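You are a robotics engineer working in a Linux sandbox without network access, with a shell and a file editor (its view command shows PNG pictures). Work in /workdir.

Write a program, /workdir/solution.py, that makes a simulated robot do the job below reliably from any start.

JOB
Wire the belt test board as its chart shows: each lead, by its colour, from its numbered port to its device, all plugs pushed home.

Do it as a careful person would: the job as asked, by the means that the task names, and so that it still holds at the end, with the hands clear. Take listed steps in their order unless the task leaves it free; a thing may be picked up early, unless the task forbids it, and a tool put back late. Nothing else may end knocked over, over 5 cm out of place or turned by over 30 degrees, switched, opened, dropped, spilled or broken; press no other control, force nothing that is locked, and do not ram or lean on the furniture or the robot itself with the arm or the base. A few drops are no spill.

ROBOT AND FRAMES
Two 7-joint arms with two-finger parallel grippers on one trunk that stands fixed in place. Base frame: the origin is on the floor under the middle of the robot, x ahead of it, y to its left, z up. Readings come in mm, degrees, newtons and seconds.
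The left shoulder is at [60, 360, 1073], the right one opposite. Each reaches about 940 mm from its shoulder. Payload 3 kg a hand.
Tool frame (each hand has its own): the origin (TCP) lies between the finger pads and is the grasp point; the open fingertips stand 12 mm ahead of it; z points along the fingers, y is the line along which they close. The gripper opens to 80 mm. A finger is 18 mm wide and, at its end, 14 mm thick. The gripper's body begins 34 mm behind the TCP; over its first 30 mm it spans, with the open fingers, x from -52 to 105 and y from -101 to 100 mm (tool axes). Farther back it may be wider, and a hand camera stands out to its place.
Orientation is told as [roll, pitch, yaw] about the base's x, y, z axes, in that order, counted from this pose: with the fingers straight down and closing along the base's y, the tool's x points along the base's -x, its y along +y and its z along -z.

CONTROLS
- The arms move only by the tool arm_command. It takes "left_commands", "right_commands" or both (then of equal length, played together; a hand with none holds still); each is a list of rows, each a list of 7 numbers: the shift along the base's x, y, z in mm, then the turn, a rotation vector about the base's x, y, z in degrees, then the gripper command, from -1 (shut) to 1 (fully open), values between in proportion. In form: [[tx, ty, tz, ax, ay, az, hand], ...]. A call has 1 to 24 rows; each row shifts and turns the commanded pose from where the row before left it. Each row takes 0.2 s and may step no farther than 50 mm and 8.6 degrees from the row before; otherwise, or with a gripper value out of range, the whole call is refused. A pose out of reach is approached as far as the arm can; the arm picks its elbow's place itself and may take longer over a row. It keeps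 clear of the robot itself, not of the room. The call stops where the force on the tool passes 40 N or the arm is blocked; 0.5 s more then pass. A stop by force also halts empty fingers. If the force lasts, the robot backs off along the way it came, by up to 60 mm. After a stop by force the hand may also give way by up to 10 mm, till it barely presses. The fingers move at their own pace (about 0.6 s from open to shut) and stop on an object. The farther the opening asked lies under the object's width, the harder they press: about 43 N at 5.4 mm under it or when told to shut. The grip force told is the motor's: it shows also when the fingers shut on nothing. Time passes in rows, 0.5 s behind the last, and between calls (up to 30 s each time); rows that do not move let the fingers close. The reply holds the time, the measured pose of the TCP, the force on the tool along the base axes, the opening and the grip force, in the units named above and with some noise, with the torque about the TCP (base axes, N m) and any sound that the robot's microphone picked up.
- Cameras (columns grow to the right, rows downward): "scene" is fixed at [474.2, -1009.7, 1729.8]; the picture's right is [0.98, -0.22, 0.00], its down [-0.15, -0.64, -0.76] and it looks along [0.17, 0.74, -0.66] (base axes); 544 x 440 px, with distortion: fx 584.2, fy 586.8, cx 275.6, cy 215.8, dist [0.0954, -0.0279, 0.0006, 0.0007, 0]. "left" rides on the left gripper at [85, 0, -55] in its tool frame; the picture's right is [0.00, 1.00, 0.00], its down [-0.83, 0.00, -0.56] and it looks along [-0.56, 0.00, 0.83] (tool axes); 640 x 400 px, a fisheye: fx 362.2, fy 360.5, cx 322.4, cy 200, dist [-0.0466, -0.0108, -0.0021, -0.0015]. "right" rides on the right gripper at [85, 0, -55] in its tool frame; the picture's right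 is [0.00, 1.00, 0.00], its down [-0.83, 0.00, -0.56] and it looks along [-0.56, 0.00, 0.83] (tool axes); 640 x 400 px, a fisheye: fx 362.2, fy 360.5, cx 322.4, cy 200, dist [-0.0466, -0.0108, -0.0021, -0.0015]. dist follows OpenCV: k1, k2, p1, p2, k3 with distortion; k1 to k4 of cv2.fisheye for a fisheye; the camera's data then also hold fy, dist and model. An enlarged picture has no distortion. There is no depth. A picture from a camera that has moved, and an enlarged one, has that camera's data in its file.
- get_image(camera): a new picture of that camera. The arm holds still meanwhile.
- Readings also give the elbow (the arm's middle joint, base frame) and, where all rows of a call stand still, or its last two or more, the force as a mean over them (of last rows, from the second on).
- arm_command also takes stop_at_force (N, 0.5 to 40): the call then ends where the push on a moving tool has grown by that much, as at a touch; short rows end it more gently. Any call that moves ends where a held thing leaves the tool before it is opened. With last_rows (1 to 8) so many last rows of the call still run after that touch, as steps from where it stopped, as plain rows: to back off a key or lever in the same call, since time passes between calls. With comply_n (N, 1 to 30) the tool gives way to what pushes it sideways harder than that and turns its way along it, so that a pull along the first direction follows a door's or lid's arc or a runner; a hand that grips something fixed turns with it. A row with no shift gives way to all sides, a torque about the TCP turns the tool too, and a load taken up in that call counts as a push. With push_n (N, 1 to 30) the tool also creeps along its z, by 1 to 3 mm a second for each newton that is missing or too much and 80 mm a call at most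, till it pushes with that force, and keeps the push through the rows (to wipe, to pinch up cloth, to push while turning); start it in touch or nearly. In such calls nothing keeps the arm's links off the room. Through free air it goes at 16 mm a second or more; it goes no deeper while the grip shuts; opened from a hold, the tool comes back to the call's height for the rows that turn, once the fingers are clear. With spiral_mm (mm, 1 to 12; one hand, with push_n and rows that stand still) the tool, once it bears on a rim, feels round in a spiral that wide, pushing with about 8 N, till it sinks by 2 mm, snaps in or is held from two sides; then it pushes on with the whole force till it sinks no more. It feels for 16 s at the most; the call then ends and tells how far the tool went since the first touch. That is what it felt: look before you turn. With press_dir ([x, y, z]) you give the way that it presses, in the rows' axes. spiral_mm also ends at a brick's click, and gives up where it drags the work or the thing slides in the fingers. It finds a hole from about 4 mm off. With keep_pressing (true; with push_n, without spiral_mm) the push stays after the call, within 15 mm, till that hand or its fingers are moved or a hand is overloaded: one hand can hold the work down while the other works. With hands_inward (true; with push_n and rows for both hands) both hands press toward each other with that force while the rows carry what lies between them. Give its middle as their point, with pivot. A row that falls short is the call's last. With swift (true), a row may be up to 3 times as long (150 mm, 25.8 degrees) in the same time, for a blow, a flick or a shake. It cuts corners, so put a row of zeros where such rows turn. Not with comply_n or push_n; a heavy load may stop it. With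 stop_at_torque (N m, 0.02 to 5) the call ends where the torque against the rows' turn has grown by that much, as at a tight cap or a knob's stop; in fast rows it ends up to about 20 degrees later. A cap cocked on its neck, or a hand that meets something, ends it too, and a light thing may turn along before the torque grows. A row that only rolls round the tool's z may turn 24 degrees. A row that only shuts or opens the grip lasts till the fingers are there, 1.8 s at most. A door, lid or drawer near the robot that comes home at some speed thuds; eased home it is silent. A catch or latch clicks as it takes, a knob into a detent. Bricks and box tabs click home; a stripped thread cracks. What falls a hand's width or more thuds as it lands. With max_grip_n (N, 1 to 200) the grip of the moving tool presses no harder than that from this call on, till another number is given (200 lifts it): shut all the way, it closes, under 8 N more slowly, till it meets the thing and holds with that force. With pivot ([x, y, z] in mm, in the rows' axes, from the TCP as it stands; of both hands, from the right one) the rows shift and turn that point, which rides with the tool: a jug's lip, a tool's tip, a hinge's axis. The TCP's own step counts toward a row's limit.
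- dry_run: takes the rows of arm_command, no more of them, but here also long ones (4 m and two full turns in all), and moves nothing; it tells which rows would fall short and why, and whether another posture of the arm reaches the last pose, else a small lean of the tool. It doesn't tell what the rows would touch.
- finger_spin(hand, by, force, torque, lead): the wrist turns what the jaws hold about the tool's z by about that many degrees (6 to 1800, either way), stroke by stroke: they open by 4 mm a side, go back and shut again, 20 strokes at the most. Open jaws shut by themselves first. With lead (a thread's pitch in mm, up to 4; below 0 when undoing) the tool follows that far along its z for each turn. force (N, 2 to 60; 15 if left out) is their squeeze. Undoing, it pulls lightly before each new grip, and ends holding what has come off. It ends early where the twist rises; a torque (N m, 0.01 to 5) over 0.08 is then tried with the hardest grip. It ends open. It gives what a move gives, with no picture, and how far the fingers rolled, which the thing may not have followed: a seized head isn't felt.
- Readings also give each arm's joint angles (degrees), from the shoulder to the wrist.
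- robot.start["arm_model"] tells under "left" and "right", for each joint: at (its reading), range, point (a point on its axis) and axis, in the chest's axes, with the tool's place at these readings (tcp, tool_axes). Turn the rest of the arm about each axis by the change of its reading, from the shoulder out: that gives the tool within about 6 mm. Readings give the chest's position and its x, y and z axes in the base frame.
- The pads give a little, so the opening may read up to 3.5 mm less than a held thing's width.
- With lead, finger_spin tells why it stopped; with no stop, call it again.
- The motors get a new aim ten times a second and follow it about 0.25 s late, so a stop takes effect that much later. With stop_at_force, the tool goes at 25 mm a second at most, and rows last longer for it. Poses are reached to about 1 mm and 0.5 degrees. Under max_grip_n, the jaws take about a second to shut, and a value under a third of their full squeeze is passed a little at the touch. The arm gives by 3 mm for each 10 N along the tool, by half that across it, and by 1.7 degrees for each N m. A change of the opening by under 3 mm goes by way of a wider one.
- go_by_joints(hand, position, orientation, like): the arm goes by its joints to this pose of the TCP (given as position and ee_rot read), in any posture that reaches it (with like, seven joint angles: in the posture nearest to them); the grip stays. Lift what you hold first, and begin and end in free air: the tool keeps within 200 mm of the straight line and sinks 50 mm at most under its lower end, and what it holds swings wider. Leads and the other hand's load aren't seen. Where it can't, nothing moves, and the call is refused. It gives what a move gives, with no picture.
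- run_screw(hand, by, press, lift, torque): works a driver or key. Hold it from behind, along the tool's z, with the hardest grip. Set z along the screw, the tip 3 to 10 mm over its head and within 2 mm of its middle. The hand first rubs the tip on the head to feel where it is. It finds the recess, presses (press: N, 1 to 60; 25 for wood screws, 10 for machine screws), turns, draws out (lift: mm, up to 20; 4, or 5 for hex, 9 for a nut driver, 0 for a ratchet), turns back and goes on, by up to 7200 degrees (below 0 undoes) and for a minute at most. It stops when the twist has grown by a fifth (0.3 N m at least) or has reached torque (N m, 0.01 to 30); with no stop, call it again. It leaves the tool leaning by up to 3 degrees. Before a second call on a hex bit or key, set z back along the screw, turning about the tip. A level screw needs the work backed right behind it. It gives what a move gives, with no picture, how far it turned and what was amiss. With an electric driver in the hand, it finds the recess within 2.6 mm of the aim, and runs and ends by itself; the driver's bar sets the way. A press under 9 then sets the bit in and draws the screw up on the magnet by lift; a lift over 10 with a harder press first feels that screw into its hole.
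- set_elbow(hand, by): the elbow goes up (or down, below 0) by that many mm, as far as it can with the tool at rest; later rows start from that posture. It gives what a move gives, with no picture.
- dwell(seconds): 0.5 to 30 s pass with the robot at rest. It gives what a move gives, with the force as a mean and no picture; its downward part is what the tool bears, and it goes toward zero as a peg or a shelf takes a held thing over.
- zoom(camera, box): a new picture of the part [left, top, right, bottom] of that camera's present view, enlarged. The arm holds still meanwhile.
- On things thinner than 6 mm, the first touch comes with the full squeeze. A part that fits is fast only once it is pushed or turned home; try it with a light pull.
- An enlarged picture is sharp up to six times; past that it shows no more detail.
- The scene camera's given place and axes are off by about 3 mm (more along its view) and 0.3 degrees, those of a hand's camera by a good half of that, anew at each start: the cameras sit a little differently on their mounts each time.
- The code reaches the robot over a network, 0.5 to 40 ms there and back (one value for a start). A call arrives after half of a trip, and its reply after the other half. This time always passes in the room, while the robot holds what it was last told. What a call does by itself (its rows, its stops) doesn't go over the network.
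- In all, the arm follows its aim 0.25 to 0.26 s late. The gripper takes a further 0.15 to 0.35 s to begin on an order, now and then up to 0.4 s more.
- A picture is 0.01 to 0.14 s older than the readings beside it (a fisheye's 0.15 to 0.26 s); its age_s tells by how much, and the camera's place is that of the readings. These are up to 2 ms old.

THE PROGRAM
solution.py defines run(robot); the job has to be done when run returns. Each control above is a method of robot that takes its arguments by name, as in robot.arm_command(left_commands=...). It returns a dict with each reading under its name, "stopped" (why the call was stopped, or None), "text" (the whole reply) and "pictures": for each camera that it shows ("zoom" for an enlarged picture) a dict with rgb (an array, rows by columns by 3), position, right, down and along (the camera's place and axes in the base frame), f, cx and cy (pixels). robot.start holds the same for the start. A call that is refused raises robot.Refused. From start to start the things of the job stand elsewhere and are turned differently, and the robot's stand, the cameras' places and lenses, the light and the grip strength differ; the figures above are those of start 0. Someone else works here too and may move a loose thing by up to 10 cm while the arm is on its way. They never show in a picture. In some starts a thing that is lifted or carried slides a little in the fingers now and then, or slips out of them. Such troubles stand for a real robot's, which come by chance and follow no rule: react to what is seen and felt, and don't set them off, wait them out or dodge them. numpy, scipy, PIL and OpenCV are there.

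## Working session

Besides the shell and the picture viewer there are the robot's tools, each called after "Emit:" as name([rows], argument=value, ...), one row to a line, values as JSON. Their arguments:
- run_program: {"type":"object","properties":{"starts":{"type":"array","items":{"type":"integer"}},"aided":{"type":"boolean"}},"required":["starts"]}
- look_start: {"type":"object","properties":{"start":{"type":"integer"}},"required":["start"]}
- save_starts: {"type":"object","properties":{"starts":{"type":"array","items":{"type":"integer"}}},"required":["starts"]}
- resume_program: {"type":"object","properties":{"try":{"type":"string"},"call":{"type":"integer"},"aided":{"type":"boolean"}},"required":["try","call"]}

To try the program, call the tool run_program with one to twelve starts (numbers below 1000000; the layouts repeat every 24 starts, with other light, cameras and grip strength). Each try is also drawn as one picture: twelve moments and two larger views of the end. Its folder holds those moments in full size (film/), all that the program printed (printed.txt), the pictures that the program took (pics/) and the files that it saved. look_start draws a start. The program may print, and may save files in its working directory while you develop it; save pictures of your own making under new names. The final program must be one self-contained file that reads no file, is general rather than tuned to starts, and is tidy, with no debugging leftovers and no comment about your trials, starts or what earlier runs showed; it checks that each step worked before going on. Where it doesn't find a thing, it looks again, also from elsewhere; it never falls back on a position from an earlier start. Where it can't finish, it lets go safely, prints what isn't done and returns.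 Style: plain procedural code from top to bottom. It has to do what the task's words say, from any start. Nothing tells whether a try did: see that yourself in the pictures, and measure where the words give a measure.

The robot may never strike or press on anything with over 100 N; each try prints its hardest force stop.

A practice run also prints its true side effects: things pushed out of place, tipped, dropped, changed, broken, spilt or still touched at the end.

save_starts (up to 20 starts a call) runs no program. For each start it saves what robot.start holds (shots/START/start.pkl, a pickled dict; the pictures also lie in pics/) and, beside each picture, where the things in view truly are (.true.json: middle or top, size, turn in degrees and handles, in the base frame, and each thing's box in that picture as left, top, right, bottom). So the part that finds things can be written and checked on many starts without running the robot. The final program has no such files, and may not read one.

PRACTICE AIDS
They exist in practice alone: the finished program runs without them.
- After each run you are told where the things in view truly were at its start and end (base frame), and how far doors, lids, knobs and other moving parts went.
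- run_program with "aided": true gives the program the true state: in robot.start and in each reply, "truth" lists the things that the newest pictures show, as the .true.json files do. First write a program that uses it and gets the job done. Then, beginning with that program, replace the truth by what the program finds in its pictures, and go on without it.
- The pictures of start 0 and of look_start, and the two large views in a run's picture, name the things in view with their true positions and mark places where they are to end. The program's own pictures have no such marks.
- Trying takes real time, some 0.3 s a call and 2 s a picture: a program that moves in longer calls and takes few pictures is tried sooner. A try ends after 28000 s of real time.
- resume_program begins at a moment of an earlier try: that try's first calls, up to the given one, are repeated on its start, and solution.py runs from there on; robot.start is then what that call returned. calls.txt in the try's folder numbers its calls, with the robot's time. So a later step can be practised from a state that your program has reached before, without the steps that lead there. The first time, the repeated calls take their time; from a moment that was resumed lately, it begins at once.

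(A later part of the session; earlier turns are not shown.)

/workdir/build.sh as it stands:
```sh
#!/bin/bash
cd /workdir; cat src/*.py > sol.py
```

```bash
cd /workdir && cat src/e_plan.py
```

```text
# ---------------------------------------------------------------- where a hand can go

def wound_yaw(job, hand, places, yaws):
    """The yaws, counted on so that the wrist is nearest to the middle of its range."""
    middle = bearing(job, hand, places)[0] + SIDE[hand] * np.mean(WRIST_RANGE)
    return middle + wrap(yaws - middle)


def within_reach(job, hand, places, yaws, lean=LEAN, roll=0.0):
    """Whether the arm can take these poses in its ordinary posture."""
    ahead, aside, up = tool_axes(0.0, lean, roll)[:, 2]
    fingers = ahead * heading(yaws) + aside * heading(yaws + 90) + [0, 0, up]
    out = places - to_board(job, SHOULDER * [1, SIDE[hand], 1])
    wrist = out - 207 * fingers - 88 * unit(out - fingers * (out * fingers).sum(-1, keepdims=True))
    twist = SIDE[hand] * (wound_yaw(job, hand, places, yaws) - bearing(job, hand, places)[0])
    return (np.linalg.norm(wrist, axis=-1) < ARM_LENGTH) & (twist > WRIST_RANGE[0]) & (twist < WRIST_RANGE[1])


def socket_roll(job, hand, socket):
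    """The roll toward its own shoulder that lets a hand reach a socket on the robot's other side."""
    across = -SIDE[hand] * (job.origin[1] + socket)
    return -SIDE[hand] * float(np.clip((across - 45) / 4.5, 0, 12))


def serves(job, hand, socket, lean=LEAN + 6):
    """Whether the hand can push a plug home in that socket."""
    place = np.array([SEATED_X - 4, socket, SOCKET_Z + 6])
    return within_reach(job, hand, place, 0.0, lean, socket_roll(job, hand, socket))


def server(job, socket):
    """The hand whose shoulder is nearer to a socket."""
    return min(HANDS, key=lambda hand: bearing(job, hand, np.array([0.0, socket, 0]))[1])


def hand_points(places, yaws, widths):
    """Points on the underside of the hand at these poses and openings."""
    parts = [(*patch([-13, 13], np.linspace(-90, 90, 13)), 33), (*patch([-20, 0, 20], [-105, -92, 92, 105]), 45),
             (*patch([30, 52], [-14, 0, 14]), 45), (*patch([-70, -88, -105], [-22, 0, 22]), 42),
             (*patch([-9, 9], [-27, 27]), 25), (*patch([-9, 9], [-15.5, -1, 1, 15.5]), -12)]
    ahead, aside = (np.concatenate([part[k] for part in parts]).astype(float) for k in (0, 1))
    up = np.concatenate([np.full(len(part[0]), float(part[2])) for part in parts])
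    aside = aside + np.sign(aside) * (up < 30) * np.reshape(widths, (-1, 1)) / 2
    cos, sin = np.cos(np.radians(LEAN)), np.sin(np.radians(LEAN))
    return spread(places, yaws, ahead * cos - up * sin, aside) + np.outer(ahead * sin + up * cos, [0, 0, 1])


def is_clear(job, places, yaws, widths=30.0):
    """Whether the hand keeps off the board, the plugs in it and the cable right behind them."""
    x, y, z = np.moveaxis(hand_points(places, yaws, widths), -1, 0)
    beyond = past_sockets(job, y)
    clash = (beyond < 55) & ((x > 25) | (x > -5) & (z < BOX_HEIGHT)) | (beyond < PLATE_RIM) & (x > -11) & (z < 8)
    clash |= (y > HAND_ROOM[1]) | (y < -HAND_ROOM[-1])
    behind = np.clip(-50 - x, 0, None)
    low = (behind < 40) & (z < SOCKET_Z + PLUG_RADIUS + 4 - 0.7 * behind)
    for _, socket in seated_plugs(job):
        clash |= low & (np.abs(y - socket) < PLUG_RADIUS + 6 + 0.4 * behind)
    return ~clash.any(1)


# ---------------------------------------------------------------- choosing a grasp

def plug_map(plugs):
    """Where these plugs lie, their bare ends included."""
    filled = np.zeros(MAP.shape[:2], bool)
    for plug in plugs:
        for along, radius in (((-24.0, PLUG_TIP - PIN_LENGTH), PLUG_RADIUS), ((0.0, PLUG_TIP), 4.0)):
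            shape = patch(np.arange(*along, 0.5), np.arange(-radius, radius, 0.5))
            filled[cell(spread(plug.place, plug.yaw, *shape))] = True
    return filled


def clutter_map(job, masks, plugs):
    """What lies on the bench: 1 for the cable of a loose lead, 3 for plugs and for finished leads."""
    cables = np.max([mask * (1 if open_sockets(job, colour) else 3) for colour, mask in masks.items()], 0)
    return np.where(plug_map(plugs), np.float32(3), cables)


def holds(plug, errand):
    """Where to hold a plug's body or cable for an errand: places, directions, distances back from its middle, doubts.

    The doubt is high where the plug is unclear, or where the cable may be two strands."""
    if errand.kind == "wire":
        back = GRIP_BACK + np.array([0.0, 4, -4])
        doubt = 70 * max(0.75 - plug.score, 0)
        return plug.place - back[:, None] * heading(plug.yaw), np.full(3, plug.yaw), back, np.full(3, doubt)
    found = np.zeros((0, 6))
    points, distance = MAP[np.isfinite(plug.distance)], plug.distance[np.isfinite(plug.distance)]
    for along in range(125, 256, 10) if errand.kind == "pull" else range(38, 147, 9):
        ring = points[np.abs(distance - along) < 1.5]
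        while len(ring):
            here = np.linalg.norm(ring - ring[0], axis=1) < 7
            away = np.linalg.norm(points - ring[here].mean(0), axis=1)
            near = (away < 11) & (np.abs(distance - along) < 14)
            ring = ring[~here]
            if 50 < near.sum() < 185:
                offsets = points[near] - points[near].mean(0)
                line = np.linalg.svd(offsets, full_matrices=False)[2][0]
                line *= -np.sign((offsets @ line) @ distance[near]) or 1
                bulk = ((away < 20) & (distance > 22)).sum()
                found = np.vstack([found, [*points[near].mean(0), direction(line), along, bulk]])
    doubt = 8 * np.clip(found[:, 5] / np.percentile([*found[:, 5], 260], 25) - 1.2, 0, None)
    return found[:, :3], found[:, 3], found[:, 4], doubt


def grasps(job, masks, plugs, plug, errand):
    """Ways to take hold of a plug or its cable, with what they cost in risk, as a record of arrays."""
    clutter = clutter_map(job, masks, plugs)
    places, lines, back, doubt = holds(plug, errand)
    on_body = errand.kind == "wire"
    k, flip, skew, shift = (grid.ravel() for grid in np.meshgrid(
        np.arange(len(back)), [0] if on_body else [0, 180],
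        [0, 15, -15, 30, -30, 43, -43] + [57, -57] * (not on_body), [0, 3, -3, 8, -8, 17, -17]))
    radius = PLUG_RADIUS if on_body else CABLE_RADIUS + 0.8
    width = 2 * (10 * np.tan(np.radians(np.abs(skew))) + radius / np.cos(np.radians(skew)) + 4 + np.abs(shift))
    k, flip, skew, shift, width = (a[width <= 80] for a in (k, flip, skew, shift, width))
    yaw = lines[k] + flip + skew
    place = places[k] + shift[:, None] * heading(yaw + 90) + [0, 0, GRASP_Z]

    ahead, aside = patch(np.arange(-10.0, 11, 2.5), np.arange(-1.0, 17, 2.5))
    under = sum(clutter[cell(spread(place, yaw, ahead, side * (aside + width[:, None] / 2)))].sum(1)
                for side in (1, -1))
    ahead, aside = patch(np.arange(-9.0, 10, 3), np.linspace(-0.5, 0.5, 21))
    points = spread(place, yaw, ahead, aside * width[:, None])
    between = cell(points)
    own = np.abs(ndimage.minimum_filter(plug.distance, 5)[between] - back[k, None]) < 25 + np.abs(skew[:, None]) / 2
    own &= np.abs(((points - places[k, None]) * heading(lines[k, None] + 90)).sum(-1)) < radius + 5
    own |= on_body & ndimage.maximum_filter(plug_map([plug]), 3)[between]
    own &= ~plug_map([other for other in plugs if other is not plug])[between]
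    caught = (clutter[between] * ~own).sum(1) * width / 40
    cost = doubt[k] + 0.22 * under + 0.6 * caught + (skew / 25) ** 2 + np.abs(shift) / 9
    cost += np.clip(-place[:, 0] - (BENCH_DEPTH - 15), 0, None) / (1 if on_body else 12)
    cost += NO_WAY * ~is_clear(job, place, yaw, width)
    for miss in job.misses:
        if miss.plug.colour == plug.colour:
            apart = np.linalg.norm(place - miss.place, axis=1)
            cost += 2.0 * ((np.abs(wrap(yaw - miss.yaw)) < 25) & (apart < 14))
            cost += 2.5 * ((apart < 35) & (on_body == miss.on_body))
    return Record(place=place, yaw=yaw, flip=flip, skew=skew, width=width, back=back[k], cost=cost)


def pull_facing(plugs, plug, places, yaws, side):
    """The hand's yaw at the end of a pull to that side, with the lead's plugs trailing straight behind it."""
    trailing = np.mean([other.place for other in plugs if other.colour == plug.colour], 0) - places
    return yaws + wrap(-90.0 * side - direction(trailing))


def best_grasp(job, masks, plugs, plug, ways, errand, hand):
    """The hand's cheapest grasp for an errand. A direct grasp takes a plug to its socket without laying it down."""
    yaw = wound_yaw(job, hand, ways.place, ways.yaw)
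    line = yaw - ways.flip - ways.skew
    cost = ways.cost + NO_WAY * ~within_reach(job, hand, ways.place, yaw)
    if errand.kind == "pull":
        facing = pull_facing(plugs, plug, ways.place, yaw, errand.side)
        cost += np.abs(ways.back - HALF_LEAD) / 30 + np.clip(np.abs(facing) - 95, 0, None) / 5
        cost += np.abs(facing - ways.skew) / 30
    elif errand.kind == "shift":
        cost += ways.back / 60 + ways.flip / 180 + np.abs(wrap(line - plug.yaw)) / 25
    else:
        cost += np.abs(ways.back - GRIP_BACK) / 5 + np.clip(np.abs(yaw) - 110, 0, None) / 40
    options = []
    for back in np.unique(ways.back[cost < NO_WAY]):
        k = np.where(ways.back == back, cost, np.inf).argmin()
        grasp = Record(cost=cost[k], plug=plug, errand=errand, hand=hand, on_body=errand.kind == "wire",
                       direct=errand.kind == "wire" and serves(job, hand, errand.socket), place=ways.place[k],
                       yaw=yaw[k], line=line[k], skew=ways.skew[k], width=ways.width[k], back=back)
        if errand.kind == "shift":
            grasp.target = shift_target(job, masks, plugs, grasp)
            grasp.cost += grasp.target.cost
        options.append((grasp, 0))
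    return cheapest(options) or Record(cost=NO_WAY)


# ---------------------------------------------------------------- choosing where things go

def crowding(job, masks, plugs, colour, spots, yaws, blur=10):
    """The cost of laying a plug at these spots, from the other leads that lie there."""
    clutter = clutter_map(job, {**masks, colour: 0 * masks[colour]}, [plug for plug in plugs if plug.colour != colour])
    around = spread(spots, yaws, *patch([-18.0, 4.0], [-20.0, 0, 20]))
    return 45 * cv2.GaussianBlur(clutter, (0, 0), blur)[cell(around)].mean(1)


def used_before(job, colour, spots):
    """How often a plug of that lead has been laid near these spots."""
    return sum(np.linalg.norm(spots - place, axis=1) < 35 for own, place in job.laid if own == colour)


def ready_pose(job, hand, socket):
    """Where and how the hand waits with a plug for that socket."""
    return np.array([-68.0, socket, CARRY_Z]), 0.0, LEAN, socket_roll(job, hand, socket)


def anchor_of(job, plugs, plug, socket):
    """The place at which the lead's other half stays while this plug goes to a socket; None if it needs a tow."""
    if job.plugged[plug.colour]:
        return np.array([-50.0, job.plugged[plug.colour][0], 0.0])
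    for other in plugs:
        if (other.colour == plug.colour and abs(other.place[1] - plug.place[1]) > 200
                and abs(plug.place[1] - socket) < 170 and 230 < abs(other.place[1] - socket) < 410):
            return other.place
    return None


def tow_plan(job, masks, plugs, colour, bend, hand, socket):
    """How to tow a lead to a socket so that its other plug comes to lie well.

    It names that plug's spot, the hand's top place, and the place before the bench where the lead comes free
    if it hangs over an edge. The lead folds most readily to the side to which it bends of itself."""
    own = np.vstack([MAP[masks[colour] > 0.5], [0.0, socket, 0.0]])
    inside = np.minimum(own[:, 0] + BENCH_DEPTH + 1, own[:, 1] + BENCH_SIDE)
    outside = [-BENCH_DEPTH - 60.0, np.clip(own[inside.argmin(), 1], 15 - BENCH_SIDE, HAND_ROOM[1] - 130), 130.0]
    missing = sum(plug.colour == colour and plug.score > 0.6 for plug in plugs) < len(open_sockets(job, colour))
    may_snag = own[:, 1].min() < 4 - BENCH_SIDE

    span, side = patch(np.arange(220.0, 411, 10), [1, -1])
    spot = np.array([REST_X, socket, GRASP_Z]) + np.outer(side * span, [0, 1, 0])
    top = np.array([TOW_X - 12 * may_snag, socket, TOW_Z]) + np.outer(side * span, [0, 1.17, 0])
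    cost = np.clip(330 - span, 0, None) / 25 + np.abs(span - 340) / 80 + 2.0 * (side != bend)
    cost += 0.6 * crowding(job, masks, plugs, colour, spot, 60.0 * side, 22) + 2.0 * used_before(job, colour, spot)
    cost += NO_WAY * ~(within_reach(job, hand, top, 0.0, TOW_LEAN) & (side * top[:, 1] < HAND_ROOM[1] - 110)
                       & within_reach(job, hand, *ready_pose(job, hand, socket)))
    k = cost.argmin()
    return Record(cost=cost[k], spot=spot[k], top=top[k], outside=np.array(outside), may_snag=may_snag,
                  overhanging=missing and inside.min() < 4)


def shift_target(job, masks, plugs, grasp):
    """Where to take a pinched cable so that its plug swings away from the lead's other plug and lies free."""
    plug, hand = grasp.plug, grasp.hand
    turn, skew = patch(np.outer([1, -1], np.arange(8.0, 33, 4)), [grasp.skew, 0, 25, -25, 45, -45])
    spot = at_height(plug.place, GRASP_Z) + HALF_LEAD * (heading(plug.yaw + turn) - heading(plug.yaw))
    swing = heading(grasp.line + turn * (1 + grasp.back / 160)) - heading(grasp.line)
    place, yaw = grasp.place + (HALF_LEAD - grasp.back) * swing, grasp.yaw - grasp.skew + turn + skew
    mate = next((other.place for other in plugs if other.colour == plug.colour and other is not plug),
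                plug.place + 30 * plug.side * heading(plug.yaw + 90))
    across = turn * ((mate - plug.place) @ heading(plug.yaw + 90)) > 0
    cost = np.abs(np.abs(turn) - 12) / 16 + np.abs(skew) / 40 + 4.0 * across
    cost += np.clip(60 - np.linalg.norm((spot - mate)[:, :2], axis=1), 0, None) / 6
    cost += 0.5 * crowding(job, masks, plugs, plug.colour, spot, plug.yaw + turn)
    cost += sum(1.5 * ~is_clear(job, spot, plug.yaw + turn + error) for error in (-30, 0, 30))
    cost += 2.0 * used_before(job, plug.colour, spot)
    good = (np.minimum(spot[:, 0], place[:, 0]) > 45 - BENCH_DEPTH) & (spot[:, 0] < -25)
    good &= (np.abs(spot[:, 1]) < BENCH_SIDE - 45) & within_reach(job, hand, place, yaw)
    good &= is_clear(job, place, yaw) & is_clear(job, (grasp.place + place) / 2, (grasp.yaw + yaw) / 2)
    good &= np.abs(wound_yaw(job, hand, place, yaw) - yaw) < 1
    cost += NO_WAY * ~good
    k = cost.argmin()
    return Record(cost=cost[k], spot=spot[k], place=place[k], yaw=yaw[k], lift=16.0 + 20 * across[k])


def relay_spot(job, masks, plugs, grasp, anchor):
    """Where to lay a plug so that a hand can take it to its socket: its place and yaw, or None.

    anchor is the place by which the lead's other half stays."""
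    colour, socket = grasp.plug.colour, grasp.errand.socket
    x, y, yaw = (grid.ravel() for grid in np.meshgrid(
        np.arange(-208.0, -111, 12), np.arange(-432.0, 433, 16), np.arange(-105.0, 106, 15)))
    spot = np.stack([x, y, np.full_like(x, GRASP_Z)], -1)
    inward = np.array([10.0, 0, 0])
    takers = [hand for hand in HANDS if serves(job, hand, socket) and abs(socket_roll(job, hand, socket)) < 8]
    good = within_reach(job, grasp.hand, spot, yaw)
    good &= np.any([within_reach(job, hand, spot + inward, yaw - 15) & within_reach(job, hand, spot + inward, yaw + 15)
                    for hand in takers], 0)
    good[good] = is_clear(job, spot[good], yaw[good])
    if not good.any():
        return None
    spot, yaw = spot[good], yaw[good]
    cost = np.abs(spot[:, 0] + 165) / 40 + np.abs(spot[:, 1] - socket) / 300
    cost += sum(2.0 * ~is_clear(job, spot + inward, yaw + turn) for turn in (-20, 20))
    cost += np.max([crowding(job, masks, plugs, colour, spot - slid * heading(yaw), yaw) for slid in (0, 12, 24)], 0)
    cost += 2.0 * used_before(job, colour, spot)
    hinge = spot - HALF_LEAD * heading(yaw)
    span = np.linalg.norm((hinge - anchor)[:, :2], axis=1)
    cost += np.clip(np.abs(hinge[:, 0] + 150) - 75, 0, None) / 15
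    cost += np.clip(span - 190, 0, None) / 15 + np.clip(150 - span, 0, None) / 60
    cost += np.clip(1.5 - np.abs(spot[:, 1] - anchor[1]) / 50, 0, None)
    return spot[cost.argmin()], yaw[cost.argmin()]


def pull_target(job, masks, plugs, grasp):
    """Where to take a pinched cable so that its lead lies straight in a free lane at the side: lane, place, yaw."""
    plug, side = grasp.plug, grasp.errand.side
    own = np.array([other.place for other in plugs if other.colour == plug.colour])
    others = all_but(masks, plug.colour) * (side * MAP[..., 1] > grasp.errand.limit - 30)
    taken = [job.lanes[colour][-1:] for colour in COLOURS if colour != plug.colour and not job.plugged[colour]]
    lane = min(PULL_LANES, key=lambda x: (others * np.exp(-((MAP[..., 0] - x) / 45) ** 2)).sum() / 6
               + abs(x - own[:, 0].mean()) + 300 * taken.count([x]))
    length = np.linalg.norm(own - grasp.place, axis=1).max()
    out = min(grasp.errand.limit + PULL_LANES[lane] + length, HAND_ROOM[side] - 110)
    aside = np.clip(plug.place[0] - own[:, 0].mean(), -22, 22) * (grasp.back < HALF_LEAD - 25)
    return lane, np.array([lane + aside, side * out, DRAG_Z]), pull_facing(plugs, plug, grasp.place, grasp.yaw, side)


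# ---------------------------------------------------------------- choosing what to do

def loop_limit(job, colour, side):
    """How far to that side the lead's loop claims the bench once it is plugged in."""
    return max(side * y for y in job.wiring[colour]) + 45


def pull_errand(job, colour, side):
    """The errand to pull a lead to its side, past the loops of as many others as there is room for."""
    limits = [loop_limit(job, other, side) for other in COLOURS if other != colour and open_sockets(job, other)]
    limits = [limit for limit in limits if limit + HALF_LEAD + 140 < HAND_ROOM[side]]
    return Record(kind="pull", side=side, limit=max(limits)) if limits and len(job.lanes[colour]) < 3 else None


def leads_in_way(job, masks, colour):
    """The untouched leads on which this one's loop would come to lie, each with the errand that clears it or None."""
    y = MAP[0, :, 1]
    claimed = (y < loop_limit(job, colour, 1) - 15) & (-y < loop_limit(job, colour, -1) - 15)
    found = {}
    for other in COLOURS:
        amount = (masks[other] > 0.5).sum(0)
        if other != colour and not job.plugged[other] and amount[claimed].sum() > 60:
            middle = y @ amount / amount.sum()
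            errand = abs(middle) > 170 and pull_errand(job, other, int(np.sign(middle)))
            found[other] = errand if errand and errand.limit >= loop_limit(job, colour, errand.side) else None
    return found


def lead_cost(job, masks, plugs, colour):
    """How unwise it is to wire this lead next. A begun lead comes first; then one that lies on top and in front."""
    cost = 2.0 * sum(miss.plug.colour == colour for miss in job.misses)
    if job.plugged[colour]:
        return cost - 60
    cost += 3.0 * min(times_covered(masks[colour]), 3) - 10.0 * (colour in [own for own, _ in job.laid[-1:]])
    cost += np.mean([plug.place[0] for plug in plugs if plug.colour == colour]) / 50
    return cost + sum(4 if errand else 30 for errand in leads_in_way(job, masks, colour).values())


def cheapest(options):
    """Of grasps, each with an extra cost, the cheapest that is possible, or None."""
    options = [(grasp.cost + extra, grasp) for grasp, extra in options if grasp.cost + extra < NO_WAY]
    return min(options, key=lambda option: option[0])[1] if options else None


def pull_grasp(job, masks, plugs, colour):
    """The grasp that clears another lead out of this one's way, or None."""
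    errands = leads_in_way(job, masks, colour)
    options = []
    for plug in plugs:
        errand = errands.get(plug.colour)
        if errand:
            hand = "left" if errand.side > 0 else "right"
            ways = grasps(job, masks, plugs, plug, errand)
            options.append((best_grasp(job, masks, plugs, plug, ways, errand, hand),
                            4 * times_covered(masks[plug.colour]) - errand.side * plug.hinge[1] / 100))
    return cheapest(options)


def wiring_grasp(job, masks, plugs, colour):
    """The grasp that best brings one of this lead's plugs toward one of its sockets, or None.

    A lead that is loose at both ends might slide off the bench, so it is seldom laid down on the way."""
    options = []
    for plug in (plug for plug in plugs if plug.colour == colour):
        ways = grasps(job, masks, plugs, plug, Record(kind="wire"))
        for socket, hand in product(open_sockets(job, colour), HANDS):
            grasp = best_grasp(job, masks, plugs, plug, ways, Record(kind="wire", socket=socket), hand)
            if grasp.cost >= NO_WAY:
                continue
            extra = abs(socket_roll(job, hand, socket)) / 6 if grasp.direct else RELAY_COST
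            if anchor_of(job, plugs, plug, socket) is None:
                extra += tow_plan(job, masks, plugs, colour, plug.side, hand, socket).cost + (3 if grasp.direct else 15)
            options.append((grasp, extra))
    return cheapest([(grasp, extra) for grasp, extra in options if grasp.cost < WORST_GRASP]) or cheapest(options)


def shift_grasp(job, masks, plugs, colour):
    """The pinch of this lead's cable that best frees one of its plugs, or None."""
    errand = Record(kind="shift")
    options = []
    for plug in (plug for plug in plugs if plug.colour == colour):
        ways = grasps(job, masks, plugs, plug, errand)
        options += [(best_grasp(job, masks, plugs, plug, ways, errand, hand), 0) for hand in HANDS]
    return cheapest(options)


def next_step(job, masks, plugs):
    """The lead to work on now and the grasp to make. Without a grasp, the begun lead has to be laid anew."""
    colours = [colour for colour in COLOURS
               if len(job.plugged[colour]) == 1 or any(plug.colour == colour for plug in plugs)]
    DEBUG("leads", {c[0]: round(float(lead_cost(job, masks, plugs, c)), 1) for c in colours})
    for colour in sorted(colours, key=lambda colour: lead_cost(job, masks, plugs, colour)):
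        grasp = wiring_grasp(job, masks, plugs, colour)
        if job.plugged[colour]:
            return colour, grasp if grasp and grasp.cost < WORST_GRASP else None
        if grasp is None or grasp.cost > FAIR_GRASP:
            options = [(grasp, 0), (shift_grasp(job, masks, plugs, colour), 1.5 * job.shifts[colour] - 2)]
            grasp = cheapest([option for option in options if option[0]])
        grasp = pull_grasp(job, masks, plugs, colour) or grasp
        if grasp:
            return grasp.plug.colour, grasp
    return None, None
```

```bash
cd /workdir && cat src/f_handle.py src/g_run.py; cat dbg.py
```

```text
# ---------------------------------------------------------------- handling

def travel(job, hand, place, yaw, lean=LEAN, rest=0):
    """Takes the empty hand to a pose over the bench, rising first where it is low. Returns whether it got there."""
    now, angles = pose(job, hand)
    waypoints = [(at_height(now, LOOK_Z), *angles)] if now[2] < LOOK_Z - 5 else []
    return move(job, hand, waypoints + [(place, yaw, lean)], rest=rest)


def grip_width(job, hand, width):
    """Sets the opening that the next rows ask for."""
    job.grip[hand] = float(np.clip(width / 40.0 - 1.0, -1.0, 1.0))


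def set_gap(job, hand, width):
    grip_width(job, hand, width)
    play(job, hand, [np.zeros(6)])


def holds_plug(job, hand):
    return 11.5 < gap(job, hand) < 16


def look_closer(job, masks, plugs, grasp):
    """Plans the grasp anew from right above it. None if things are no longer as they were seen."""
    hand, plug = grasp.hand, grasp.plug
    if SIDE[hand] * grasp.yaw < -30 and pose(job, hand)[0][2] > 200:
        take_posture(job, hand, 0.7 * grasp.yaw)
    grip_width(job, hand, grasp.width)
    if not travel(job, hand, at_height(grasp.place, LOOK_Z), grasp.yaw, rest=2):
        return None
    offset = (MAP - grasp.place) @ turn_z(grasp.yaw)
    paint(job, masks, hand, look(job, hand), (np.abs(offset[..., 0] - 10) < 80) & (np.abs(offset[..., 1]) < 110))
    plugs[:] = [p for p in plugs if p.colour != plug.colour] + loose_plugs(job, masks, plug.colour)
    same = [p for p in plugs if p.colour == plug.colour and np.linalg.norm(p.place - plug.place) < 40]
    if not same:
        return None
    plug = min(same, key=lambda p: np.linalg.norm(p.place - plug.place))
    ways = grasps(job, masks, plugs, plug, grasp.errand)
    ways.cost += NO_WAY * (np.linalg.norm(ways.place - grasp.place, axis=1) > 45)
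    closer = best_grasp(job, masks, plugs, plug, ways, grasp.errand, hand)
    return closer if closer.cost < grasp.cost + 6 else None


def lower(job, hand, height):
    """Lowers the hand, slowly at the end, till it touches or is a little under that height. Returns what is left."""
    drop = pose(job, hand)[0][2] - height - 3.0
    count = int(max(1, np.ceil(drop / 3.0)))
    play(job, hand, [[0, 0, -drop / count, 0, 0, 0]] * count + [[0, 0, -1.0, 0, 0, 0]] * 6, stop_at_force=4.0)
    return pose(job, hand)[0][2] - height


def take(job, grasp):
    """Goes down on the grasp and shuts the fingers. Returns whether they hold what was meant."""
    hand = grasp.hand
    over = grasp.place + [0, 0, 20]
    grip_width(job, hand, grasp.width)
    if not (move(job, hand, [(at_height(over, LOOK_Z), grasp.yaw, LEAN)])
            and move(job, hand, [(over, grasp.yaw, LEAN)], step=25.0)
            and trim(job, hand, over, grasp.yaw, LEAN, within=0.8)):
        return False
    short = lower(job, hand, GRASP_Z)
    DEBUG("lowered", round(short, 1), force(job, hand).round(1))
    if short > (7.0 if grasp.on_body else 3.5):
        return False
    play(job, hand, [[0, 0, 0.4 + 0.25 * max(force(job, hand)[2], 0), 0, 0, 0]])
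    set_gap(job, hand, 0)
    DEBUG("shut", gap(job, hand), job.reading[hand + "_grip_force"], pose(job, hand)[0].round(1))
    return holds_plug(job, hand) if grasp.on_body else 0.8 < gap(job, hand) < 6


def take_seated(job, hand, socket, short=0.0):
    """Takes hold of a plug that stands in its socket, so far short of home. Returns whether the hand holds it."""
    place = np.array([SEATED_X - GRIP_BACK + 3 - short, socket, SOCKET_Z + GRASP_Z - PLUG_RADIUS])
    park(job, OTHER[hand])
    grip_width(job, hand, 2 * PLUG_RADIUS + 11)
    if not (travel(job, hand, at_height(place, LOOK_Z), 0.0, rest=3)
            and move(job, hand, [(place + [0, 0, 22], 0.0, LEAN)], step=20.0)
            and trim(job, hand, place + [0, 0, 22], 0.0, LEAN)
            and move(job, hand, [(place, 0.0, LEAN)], step=3.0, stop_at_force=4.0)):
        return False
    set_gap(job, hand, 0)
    return holds_plug(job, hand)


def haul(job, hand, waypoints, step=25.0, **options):
    """Takes what the hand holds through waypoints. Returns whether it came along freely."""
    held = gap(job, hand)
    arrived = move(job, hand, waypoints, step=step, **options)
    DEBUG("carry", arrived, job.reading["stopped"], gap(job, hand), force(job, hand).round(1))
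    return arrived and gap(job, hand) > max(0.5 * held, 0.8) and np.linalg.norm(force(job, hand)) < 8


def carry(job, hand, place, yaw, roll=0.0):
    """Lifts the held plug and takes it along the board to a pose. It turns late, so that the lead trails."""
    now, (now_yaw, _, now_roll) = pose(job, hand)
    run = place[1] - now[1]
    late = yaw + np.sign(run) * np.clip(np.sign(run) * (now_yaw - yaw), 0, 70)
    first = np.array([np.clip(now[0], -180, -140), now[1] + np.clip(run / 3, -60, 60), place[2]])
    last = np.array([min(place[0], -110 - 2 * abs(roll)), place[1] - np.clip(run / 3, -50, 50), place[2]])
    return (haul(job, hand, [(at_height(now, max(now[2], 60)), now_yaw, LEAN, now_roll),
                             (first, (3 * now_yaw + late) / 4, LEAN)])
            and haul(job, hand, [(last, late, LEAN), (place, yaw, LEAN, roll)]))


def tow(job, hand, colour, plan, socket):
    """Lifts a lead by the held plug till its far plug just touches the bench, and lays it down toward a socket.

    A lead that hangs over an edge, or catches as it rises, is lifted in the open before the bench."""
    now, (yaw, _, _) = pose(job, hand)
    job.laid.append((colour, plan.spot))
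    DEBUG("tow", round(plan.spot[1]), round(plan.cost, 1), plan.overhanging)
    ways = [at_height(now - back * heading(yaw), HALF_LEAD) for back in (90, 45, 0)]
    ways = [np.array([np.clip(way[0], -170, -110), *way[1:]]) for way in ways]
    way = next((way for way in ways if within_reach(job, hand, way, 0.6 * yaw, 2 * LEAN)), ways[-1])
    top = (plan.top, 0.0, TOW_LEAN)
    rise = [(at_height(now, max(now[2], 60)), yaw, LEAN)] + [(way, 0.6 * yaw, 2 * LEAN)] * (not plan.overhanging)
    lifted = (haul(job, hand, rise, step=20.0) and not plan.overhanging
              and haul(job, hand, [top], step=16.0, rest=4, **({"stop_at_force": SNAG_FORCE} if plan.may_snag else {})))
    if not lifted and holds_plug(job, hand):
        DEBUG("outside", plan.outside.round(), pose(job, hand)[0].round())
        around = [(plan.outside, 0.0, LEAN), (at_height(plan.outside, TOW_Z + 45), 0.0, TOW_LEAN)]
        lifted = (haul(job, hand, around, step=16.0, stop_at_force=SNAG_FORCE)
                  and haul(job, hand, [top], step=12.0, rest=6))
    x, run = plan.top[0] + 15, plan.top[1] - socket
    fall = [(np.array([x, socket + 0.89 * run, TOW_Z - 40]), 0.0, TOW_LEAN),
            (np.array([x, socket + 0.23 * run, TOW_Z - 12 - 0.6 * abs(run)]), 0.0, (TOW_LEAN + LEAN) / 2),
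            ready_pose(job, hand, socket)]
    return lifted and haul(job, hand, fall, step=20.0)


def release(job, hand):
    """Opens the fingers and rises."""
    if job.grip[hand] < -0.95:
        set_gap(job, hand, max(gap(job, hand) + 12, 26))
    place, angles = pose(job, hand)
    if place[2] < LOOK_Z:
        off = place + tool_axes(angles[0], 0.0, angles[2]) @ [0, 0, -15.0]
        back = np.array([-3.0 * abs(angles[2]), 0, 0])
        move(job, hand, [(off, *angles), (at_height(off, LOOK_Z), *angles), (at_height(off + back, LOOK_Z), *angles[:2])],
             step=25.0)


def let_go(job, hand):
    """Puts down what the hand holds, well inside the bench, and releases it."""
    place, (yaw, _, _) = pose(job, hand)
    if job.grip[hand] < -0.95 and gap(job, hand) > 0.8 and place[2] > 30:
        spot = np.array([np.clip(place[0], -215, -135 if place[2] > 45 else -40), place[1], place[2]])
        move(job, hand, [(spot, yaw, LEAN), (at_height(spot, min(place[2], 38)), yaw, LEAN)], step=20.0)
        lower(job, hand, GRASP_Z + 6)
    release(job, hand)


def pull_aside(job, masks, plugs, grasp):
    """Drags the lead by the held cable into a lane at the side of the bench, first away from its front edge.

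    The hand stays low, since a lifted lead twists and rolls its plugs aside."""
    lane, place, yaw = pull_target(job, masks, plugs, grasp)
    job.lanes[grasp.plug.colour].append(lane)
    up = at_height(grasp.place, DRAG_Z)
    inward = np.clip(min(PULL_LANES) - up[0], 0, None) * np.array([1.0, grasp.errand.side, 0])
    haul(job, grasp.hand, [(up, grasp.yaw, LEAN), (up + inward, grasp.yaw, LEAN), (place, yaw, LEAN)], step=15.0)
    let_go(job, grasp.hand)


def shift(job, grasp):
    """Swings the half of a lead whose cable the hand holds aside, flat over the bench."""
    target, lift = grasp.target, [0, 0, grasp.target.lift]
    DEBUG("shift", target.spot.round(), target.place.round(), round(target.cost, 1))
    job.shifts[grasp.plug.colour] += 1
    job.laid.append((grasp.plug.colour, target.spot))
    haul(job, grasp.hand, [(grasp.place + lift, grasp.yaw, LEAN), (target.place + lift, target.yaw, LEAN)], step=10.0)
    let_go(job, grasp.hand)


def relay(job, masks, plugs, grasp, anchor):
    """Lays the held plug where a hand can take it to its socket."""
    hand, colour = grasp.hand, grasp.plug.colour
    target = relay_spot(job, masks, plugs, grasp, anchor)
    DEBUG("spot", target and (target[0].round(), target[1]))
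    if target:
        spot, yaw = target
        if carry(job, hand, at_height(spot, CARRY_Z), yaw):
            haul(job, hand, [(spot + [0, 0, 20], yaw, LEAN)], step=18.0)
        job.laid.append((colour, spot))
    else:
        job.misses.append(grasp)
    let_go(job, hand)


def push(job, hand, spiral):
    """Pushes toward the board, feeling round for the hole. Returns whether a plug was heard to snap in."""
    play(job, hand, [np.zeros(6)] * 3, push_n=PUSH_FORCE, press_dir=turn_z(job.board_yaw)[:, 0].tolist(), spiral_mm=spiral)
    return "snap" in job.reading["text"] or "click" in job.reading["text"]


def push_home(job, hand, mouth, lean, roll):
    """Pushes the held plug into a socket; with the hand at mouth, its tip is at the hole. Returns whether it is home."""
    before = mouth - [5.0, 0, 0]
    way = [(place, 0.0, lean, roll) for place in (at_height(before - [4.0, 0, 0], CARRY_Z - 8), before)]
    if not (move(job, hand, way, step=12.0) and trim(job, hand, *way[-1])):
        return False
    snapped = push(job, hand, 4.0)
    DEBUG("push", (pose(job, hand)[0] - mouth).round(1), force(job, hand).round(1), job.reading["stopped"], snapped)
    return snapped and (pose(job, hand)[0] - mouth)[0] > PIN_LENGTH - 3


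def plug_in(job, hand, colour, socket):
    """Pushes the plug that the hand holds before a socket home and lets go. Returns whether it is home."""
    leans = np.array([lean for lean in LEAN + np.arange(-13.0, 15) if serves(job, hand, socket, lean)])
    ready = ready_pose(job, hand, socket)
    roll = ready[-1]
    for _ in range(3):
        held = move(job, hand, [ready], step=20.0, rest=SETTLE) and held_plug(job, hand, colour)
        if not held:
            break
        place, angles = pose(job, hand)
        middle, axis = held
        level = angles[1] + np.degrees(np.arcsin(axis @ tool_axes(0.0, 0.0, roll)[:, 2]))
        lean = leans[np.abs(leans - level).argmin()]
        reach = tool_axes(0.0, lean, roll) @ tool_axes(*angles).T @ (middle + PLUG_TIP * axis - place)
        if abs(lean - level) > 8 or reach[0] < PIN_LENGTH + 11:
            break
        if push_home(job, hand, np.array([0.0, socket, SOCKET_Z]) - reach, lean, roll):
            job.plugged[colour].append(socket)
            release(job, hand)
            return True
        place, angles = pose(job, hand)
        drawn = np.array([-reach[0] - 8, place[1], place[2]])
        move(job, hand, [(drawn, *angles), (at_height(drawn, CARRY_Z - 8), *angles)], step=5.0)
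    return False


def push_again(job, socket, short):
    """Takes a plug that stands short of home in its socket and pushes it in."""
    hand = server(job, socket)
    if take_seated(job, hand, socket, short):
        push(job, hand, 1.0)
        DEBUG("again", pose(job, hand)[0].round(1), force(job, hand).round(1), job.reading["stopped"])
    release(job, hand)


def lay_anew(job, masks, plugs, colour):
    """Draws a begun lead's plug out again, tows the lead so that its other plug lies better, and plugs it back in."""
    socket = job.plugged[colour][0]
    hand = server(job, socket)
    plan = tow_plan(job, masks, plugs, colour, job.bends[colour], hand, socket)
    job.misses = [miss for miss in job.misses if miss.plug.colour != colour]
    if not take_seated(job, hand, socket):
        release(job, hand)
        return
    job.plugged[colour].clear()
    drawn = pose(job, hand)[0] - [PIN_LENGTH + 25, 0, 0]
    if not (haul(job, hand, [(drawn, 0.0, LEAN)], step=4.0) and tow(job, hand, colour, plan, socket)
            and plug_in(job, hand, colour, socket)):
        let_go(job, hand)


# ---------------------------------------------------------------- the job

def deliver(job, masks, plugs, grasp):
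    """Takes the held plug to its socket and plugs it in, or else lays it down for a better grasp."""
    hand, plug, socket = grasp.hand, grasp.plug, grasp.errand.socket
    anchor = anchor_of(job, plugs, plug, socket)
    if anchor is None:
        job.bends[plug.colour] = plug.side
        plan = tow_plan(job, masks, plugs, plug.colour, plug.side, hand, socket)
        anchor, arrived = plan.spot, tow(job, hand, plug.colour, plan, socket)
    else:
        place, yaw, _, roll = ready_pose(job, hand, socket)
        arrived = grasp.direct and carry(job, hand, place, yaw, roll)
    if arrived and grasp.direct and plug_in(job, hand, plug.colour, socket):
        return
    if gap(job, hand) > 0.8:
        relay(job, masks, plugs, grasp, anchor)
    else:
        release(job, hand)


def handle(job, masks, plugs, planned):
    """Makes a planned grasp and does its errand."""
    hand, errand = planned.hand, planned.errand
    park(job, OTHER[hand])
    grasp = look_closer(job, masks, plugs, planned)
    DEBUG("closer", plan=(job, masks, plugs, grasp))
    if grasp is None or not take(job, grasp):
        job.misses.append(grasp or planned)
        release(job, hand)
    elif errand.kind == "pull":
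        pull_aside(job, masks, plugs, grasp)
    elif errand.kind == "shift":
        shift(job, grasp)
    else:
        deliver(job, masks, plugs, grasp)


def all_home(job):
    """Looks closely at each plug and pushes in any that stands out. Returns whether all were home."""
    home = True
    for colour, socket in seated_plugs(job):
        short = short_of_home(job, colour, socket)
        if short is None:
            job.plugged[colour].remove(socket)
        elif short > HOME_WITHIN:
            push_again(job, socket, short)
        home &= short is not None and short <= HOME_WITHIN
    return home


def wire(job):
    """Handles one plug after another till all are home."""
    hand, looks = "right", 0
    for _ in range(MOST_TURNS):
        if not any(open_sockets(job, colour) for colour in COLOURS):
            if all_home(job):
                return
            continue
        masks = survey(job, hand, SURVEY_SHIFTS[looks])
        plugs = [plug for colour in COLOURS for plug in loose_plugs(job, masks, colour)]
        colour, grasp = next_step(job, masks, plugs)
        DEBUG("plan", plan=(job, masks, plugs, grasp))
        if grasp:
            hand, looks = grasp.hand, 0
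            handle(job, masks, plugs, grasp)
        elif colour and looks:
            looks = 0
            DEBUG("anew", colour)
            lay_anew(job, masks, plugs, colour)
        elif looks + 1 < len(SURVEY_SHIFTS):
            looks += 1
        else:
            raise GiveUp("no loose plug could be found and reached")
    raise GiveUp("not all plugs could be brought home")


def run(robot):
    job = new_job(robot)
    try:
        park(job, "right")
        locate_board(job)
        study_board(job)
        wire(job)
        print("All leads are wired as the chart shows, and all plugs were seen to be home.")
    except (GiveUp, robot.Refused) as trouble:
        print("Stopped:", trouble)
        for colour in COLOURS:
            if len(job.plugged[colour]) < 2:
                print(f"Not done: {2 - len(job.plugged[colour])} of the {colour} lead's plugs.")
    for hand in HANDS:
        let_go(job, hand)
        park(job, hand)
    DEBUG("end", job.reading["t"])
"""Development only: logging and plan pictures."""
import numpy as np, cv2, pickle, time, sys
N=[0]; T0=time.time(); TRUTH={}; K=[0]; SEAT=[]
COL={'orange':(0,120,255),'yellow':(0,255,255),'green':(0,220,0),'blue':(255,110,0),'purple':(255,0,190)}
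class Spy:
    def __init__(s,r): s._r=r; s.start=r.start; s.Refused=r.Refused; s.n=0
    def __getattr__(s,name):
        f=getattr(s._r,name)
        def g(**kw):
            out=f(**kw); s.n+=1
            if out.get('stopped') and 'stop_at_force' not in kw and 'push_n' not in kw:
                h='left' if 'left_commands' in kw else 'right'
                DEBUG('STOP n%d'%s.n,out['stopped'][8:80],out[h+'_position'],out[h+'_ee_rot'])
            elif out.get('stopped') and ('push_n' not in kw and 'as was asked' not in out['stopped'] or '40 N' in out['stopped']):
                DEBUG('HARD n%d'%s.n,out['stopped'][8:80])
            if name in('get_image','zoom') and out.get('truth'):
                t=out['truth']; t=t.get('things',t) if isinstance(t,dict) else t
                if isinstance(t,dict): t=[x for v in t.values() for x in (v.get('things',[]) if isinstance(v,dict) else v)]
                for x in t:
                    if 'plug' in x['name'] and x['centre'][2]>780 and x['centre'][0]>755: TRUTH[(x['name'].split()[0],round(x['centre'][1]/20))]=(N[0],x['centre'],x['tilt'])
            return out
        return g
def load(f):
    import sol as S
    from types import SimpleNamespace as R
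    st,m=pickle.load(open(f,'rb')); job=S.new_job(R(start=None)); vars(job).update(st)
    if 'pulls' in st: job.lanes={c:[0.]*n for c,n in st['pulls'].items()}
    masks={c:np.pad(v.astype('f')/255,((0,S.MAP.shape[0]-v.shape[0]),(0,0))) for c,v in m.items()}
    return job,masks
def px(p): return (int(round((600-p[1]))),int(round((50-p[0]))))
def draw(job,masks,plugs,g,spot=None):
    import sol as S
    im=np.zeros((320,1200,3),np.float32)
    for c,m in masks.items(): im[305-m.shape[0]:305]+=m[::-1,::-1,None]*np.array(COL[c])*(.8 if len(job.plugged[c])<2 else .45)
    im=im.clip(0,255).astype(np.uint8)
    cv2.line(im,(0,50),(1200,50),(90,90,90)); cv2.line(im,(0,307),(1200,307),(60,60,60))
    for s in job.sockets: cv2.circle(im,px((0,s.y)),4,(150,150,150))
    for c,ys in job.plugged.items():
        for y in ys: cv2.rectangle(im,px((0,y+7)),px((-36,y-7)),COL[c],2)
    for p in plugs:
        cv2.line(im,px(p.place),px(p.place+25*S.heading(p.yaw)),(255,255,255),2)
        cv2.putText(im,'%d%s'%(p.score*100,'L' if p.side>0 else 'R'),px(p.place+[8,-8,0]),0,.33,(200,200,200))
    t='none'
    if g is not None:
        for sd in (1,-1):
            q=S.spread(g.place,g.yaw,np.array([-9,9,9,-9.]),sd*(g.width/2+np.array([0,0,15.5,15.5])))
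            cv2.polylines(im,[np.array([px(a) for a in q])],True,(0,0,255),1)
        q=S.spread(g.place,g.yaw,np.array([-13,13,13,-13.]),np.array([-105,-105,105,105.]))
        cv2.polylines(im,[np.array([px(a) for a in q])],True,(0,0,130),1)
        e=g.errand
        t='%s %s>%s %s c%.1f yaw %d s%d w%d b%d at %d,%d'%(g.hand[0].upper(),g.plug.colour,e.kind if e.kind!='wire' else round(e.socket),'direct' if g.direct else 'relay' if e.kind=='wire' else '-',g.cost,g.yaw,g.plug.side,g.width,g.back,g.place[0],g.place[1])
    if spot:
        cv2.arrowedLine(im,px(spot[0]-30*S.heading(spot[1])),px(spot[0]+25*S.heading(spot[1])),(255,255,0),1); t+=' spot %d,%d,%d'%(spot[0][0],spot[0][1],spot[1])
    cv2.putText(im,'%d %s'%(N[0],t),(85,16),0,.6,(255,255,255))
    return im,t
def DEBUG(*a,plan=None,held=None,truth=None,short=None):
    a=list(a)
    if short:
        if short['stopped']: return
        a+=[short['t'],short['left_position'],short['right_position']]+[l for l in short['text'].split('\n') if not l.startswith(('left_','right_','chest','right joints','left joints','t:'))]
    if truth:
        job,c,y=truth; yy=job.origin[1]+y
        hit=[v for (cc,_),v in TRUTH.items() if cc==c and abs(v[1][1]-yy)<12]
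        hit=max(hit,key=lambda v:v[0]) if hit else None
        if a[0]=='seated':
            if a[3]>.8 and (not hit or hit[1][0]==770 and hit[0]==N[0]): return
        a+=['true',hit]
    if plan:
        job,masks,plugs,g=plan
        if a[0]=='plan': N[0]+=1
        im,t=draw(job,masks,plugs,g); cv2.imwrite('%s%02d.png'%(a[0],N[0]),im)
        pickle.dump(({k:v for k,v in vars(job).items() if k not in('robot',)}|{'reading':{k:v for k,v in job.reading.items() if k!='pictures'}},{c:(m*255).astype(np.uint8) for c,m in masks.items()}),open('%s%02d.pkl'%(a[0],N[0]),'wb'))
        a+=[N[0],'t=%.0f'%job.reading['t'],'real %.0f'%(time.time()-T0),'n%d'%getattr(job.robot,'n',0),t]
    if held:
        pic,pixels,depth=held; im=pic.rgb[...,::-1].copy(); K[0]+=1
        for p in pixels[np.abs(depth)<.25]: cv2.circle(im,(int(p[0]),int(p[1])),1,(255,255,255),-1)
        cv2.imwrite('fit%02d_%02d.png'%(N[0],K[0]),im[::-1,::-1][:,100:540])
    with open('log.txt','a') as f: print(*a,file=f)
    if a[0]=='end': print(*a,'turns',N[0])
```

```bash
cd /workdir && ./build.sh && cat t9.py && NOMISS=1 python3 t9.py 026_start45/plan25 026_start45/plan26 026_start45/plan29 026_start45/plan30 026_start45/plan36
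```

```text
import os,sys,pickle,numpy as np,cv2,time
sys.path.insert(0,'/workdir'); import sol as S, dbg
from types import SimpleNamespace as R
S.DEBUG=lambda *a,**k: None
ims=[]
for f in sys.argv[1:]:
    job,masks=dbg.load('runs/'+f+'.pkl'); t=time.time()
    if os.environ.get('NOMISS'): job.misses=[]
    plugs=[p for c in S.COLOURS for p in S.loose_plugs(job,masks,c)]
    c,g=S.next_step(job,masks,plugs); spot=None; x=''
    if g:
        if g.errand.kind=='pull': _,p,y=S.pull_target(job,masks,plugs,g); x=('pull',p.round(),round(y))
        elif g.errand.kind=='shift': t_=g.target; spot=(t_.spot,g.plug.yaw+t_.yaw-g.yaw); x=(t_.place.round(),round(t_.yaw),round(t_.cost,1),t_.lift)
        elif not job.plugged[c]: tp=S.tow_plan(job,masks,plugs,c,g.plug.side,g.hand,g.errand.socket); spot=(tp.spot,60*np.sign(tp.spot[1]-g.errand.socket)); x=('tow',round(tp.cost,1),tp.overhanging)
        elif not g.direct: spot=S.relay_spot(job,masks,plugs,g,np.array([-50,job.plugged[c][0],0.]))
    im,tx=dbg.draw(job,masks,plugs,g,spot); print(f[4:],round(job.origin[1]),c[0] if c else c,tx,*x,'%.1fs'%(time.time()-t))
    ims.append(cv2.resize(im[:,80:],None,fx=.55,fy=.55,interpolation=cv2.INTER_AREA))
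while len(ims)%3: ims.append(ims[0]*0)
cv2.imwrite('v/a.png',np.vstack([np.hstack(ims[i:i+3]) for i in range(0,len(ims),3)]))
start45/plan25 0 g R green>shift - c5.9 yaw 76 s1 w26 b101 at -209,-509 spot -103,-506,-23 [-183. -546.   14.] 34 0.0 16.0 4.1s
start45/plan26 0 g R green>shift - c3.7 yaw 13 s-1 w14 b74 at -170,-521 spot -122,-446,38 [-189. -476.   14.] 26 0.0 16.0 2.1s
start45/plan29 0 g R green>shift - c7.1 yaw 2 s-1 w14 b65 at -171,-550 spot -111,-490,12 [-188. -486.   14.] 19 2.2 16.0 3.6s
start45/plan30 0 g R green>shift - c8.5 yaw 4 s-1 w14 b65 at -170,-551 spot -110,-491,12 [-188. -488.   14.] 21 2.2 16.0 4.3s
start45/plan36 0 g R green>shift - c7.9 yaw 4 s-1 w14 b56 at -160,-552 spot -109,-479,13 [-187. -473.   14.] 25 2.5 16.0 6.6s
```

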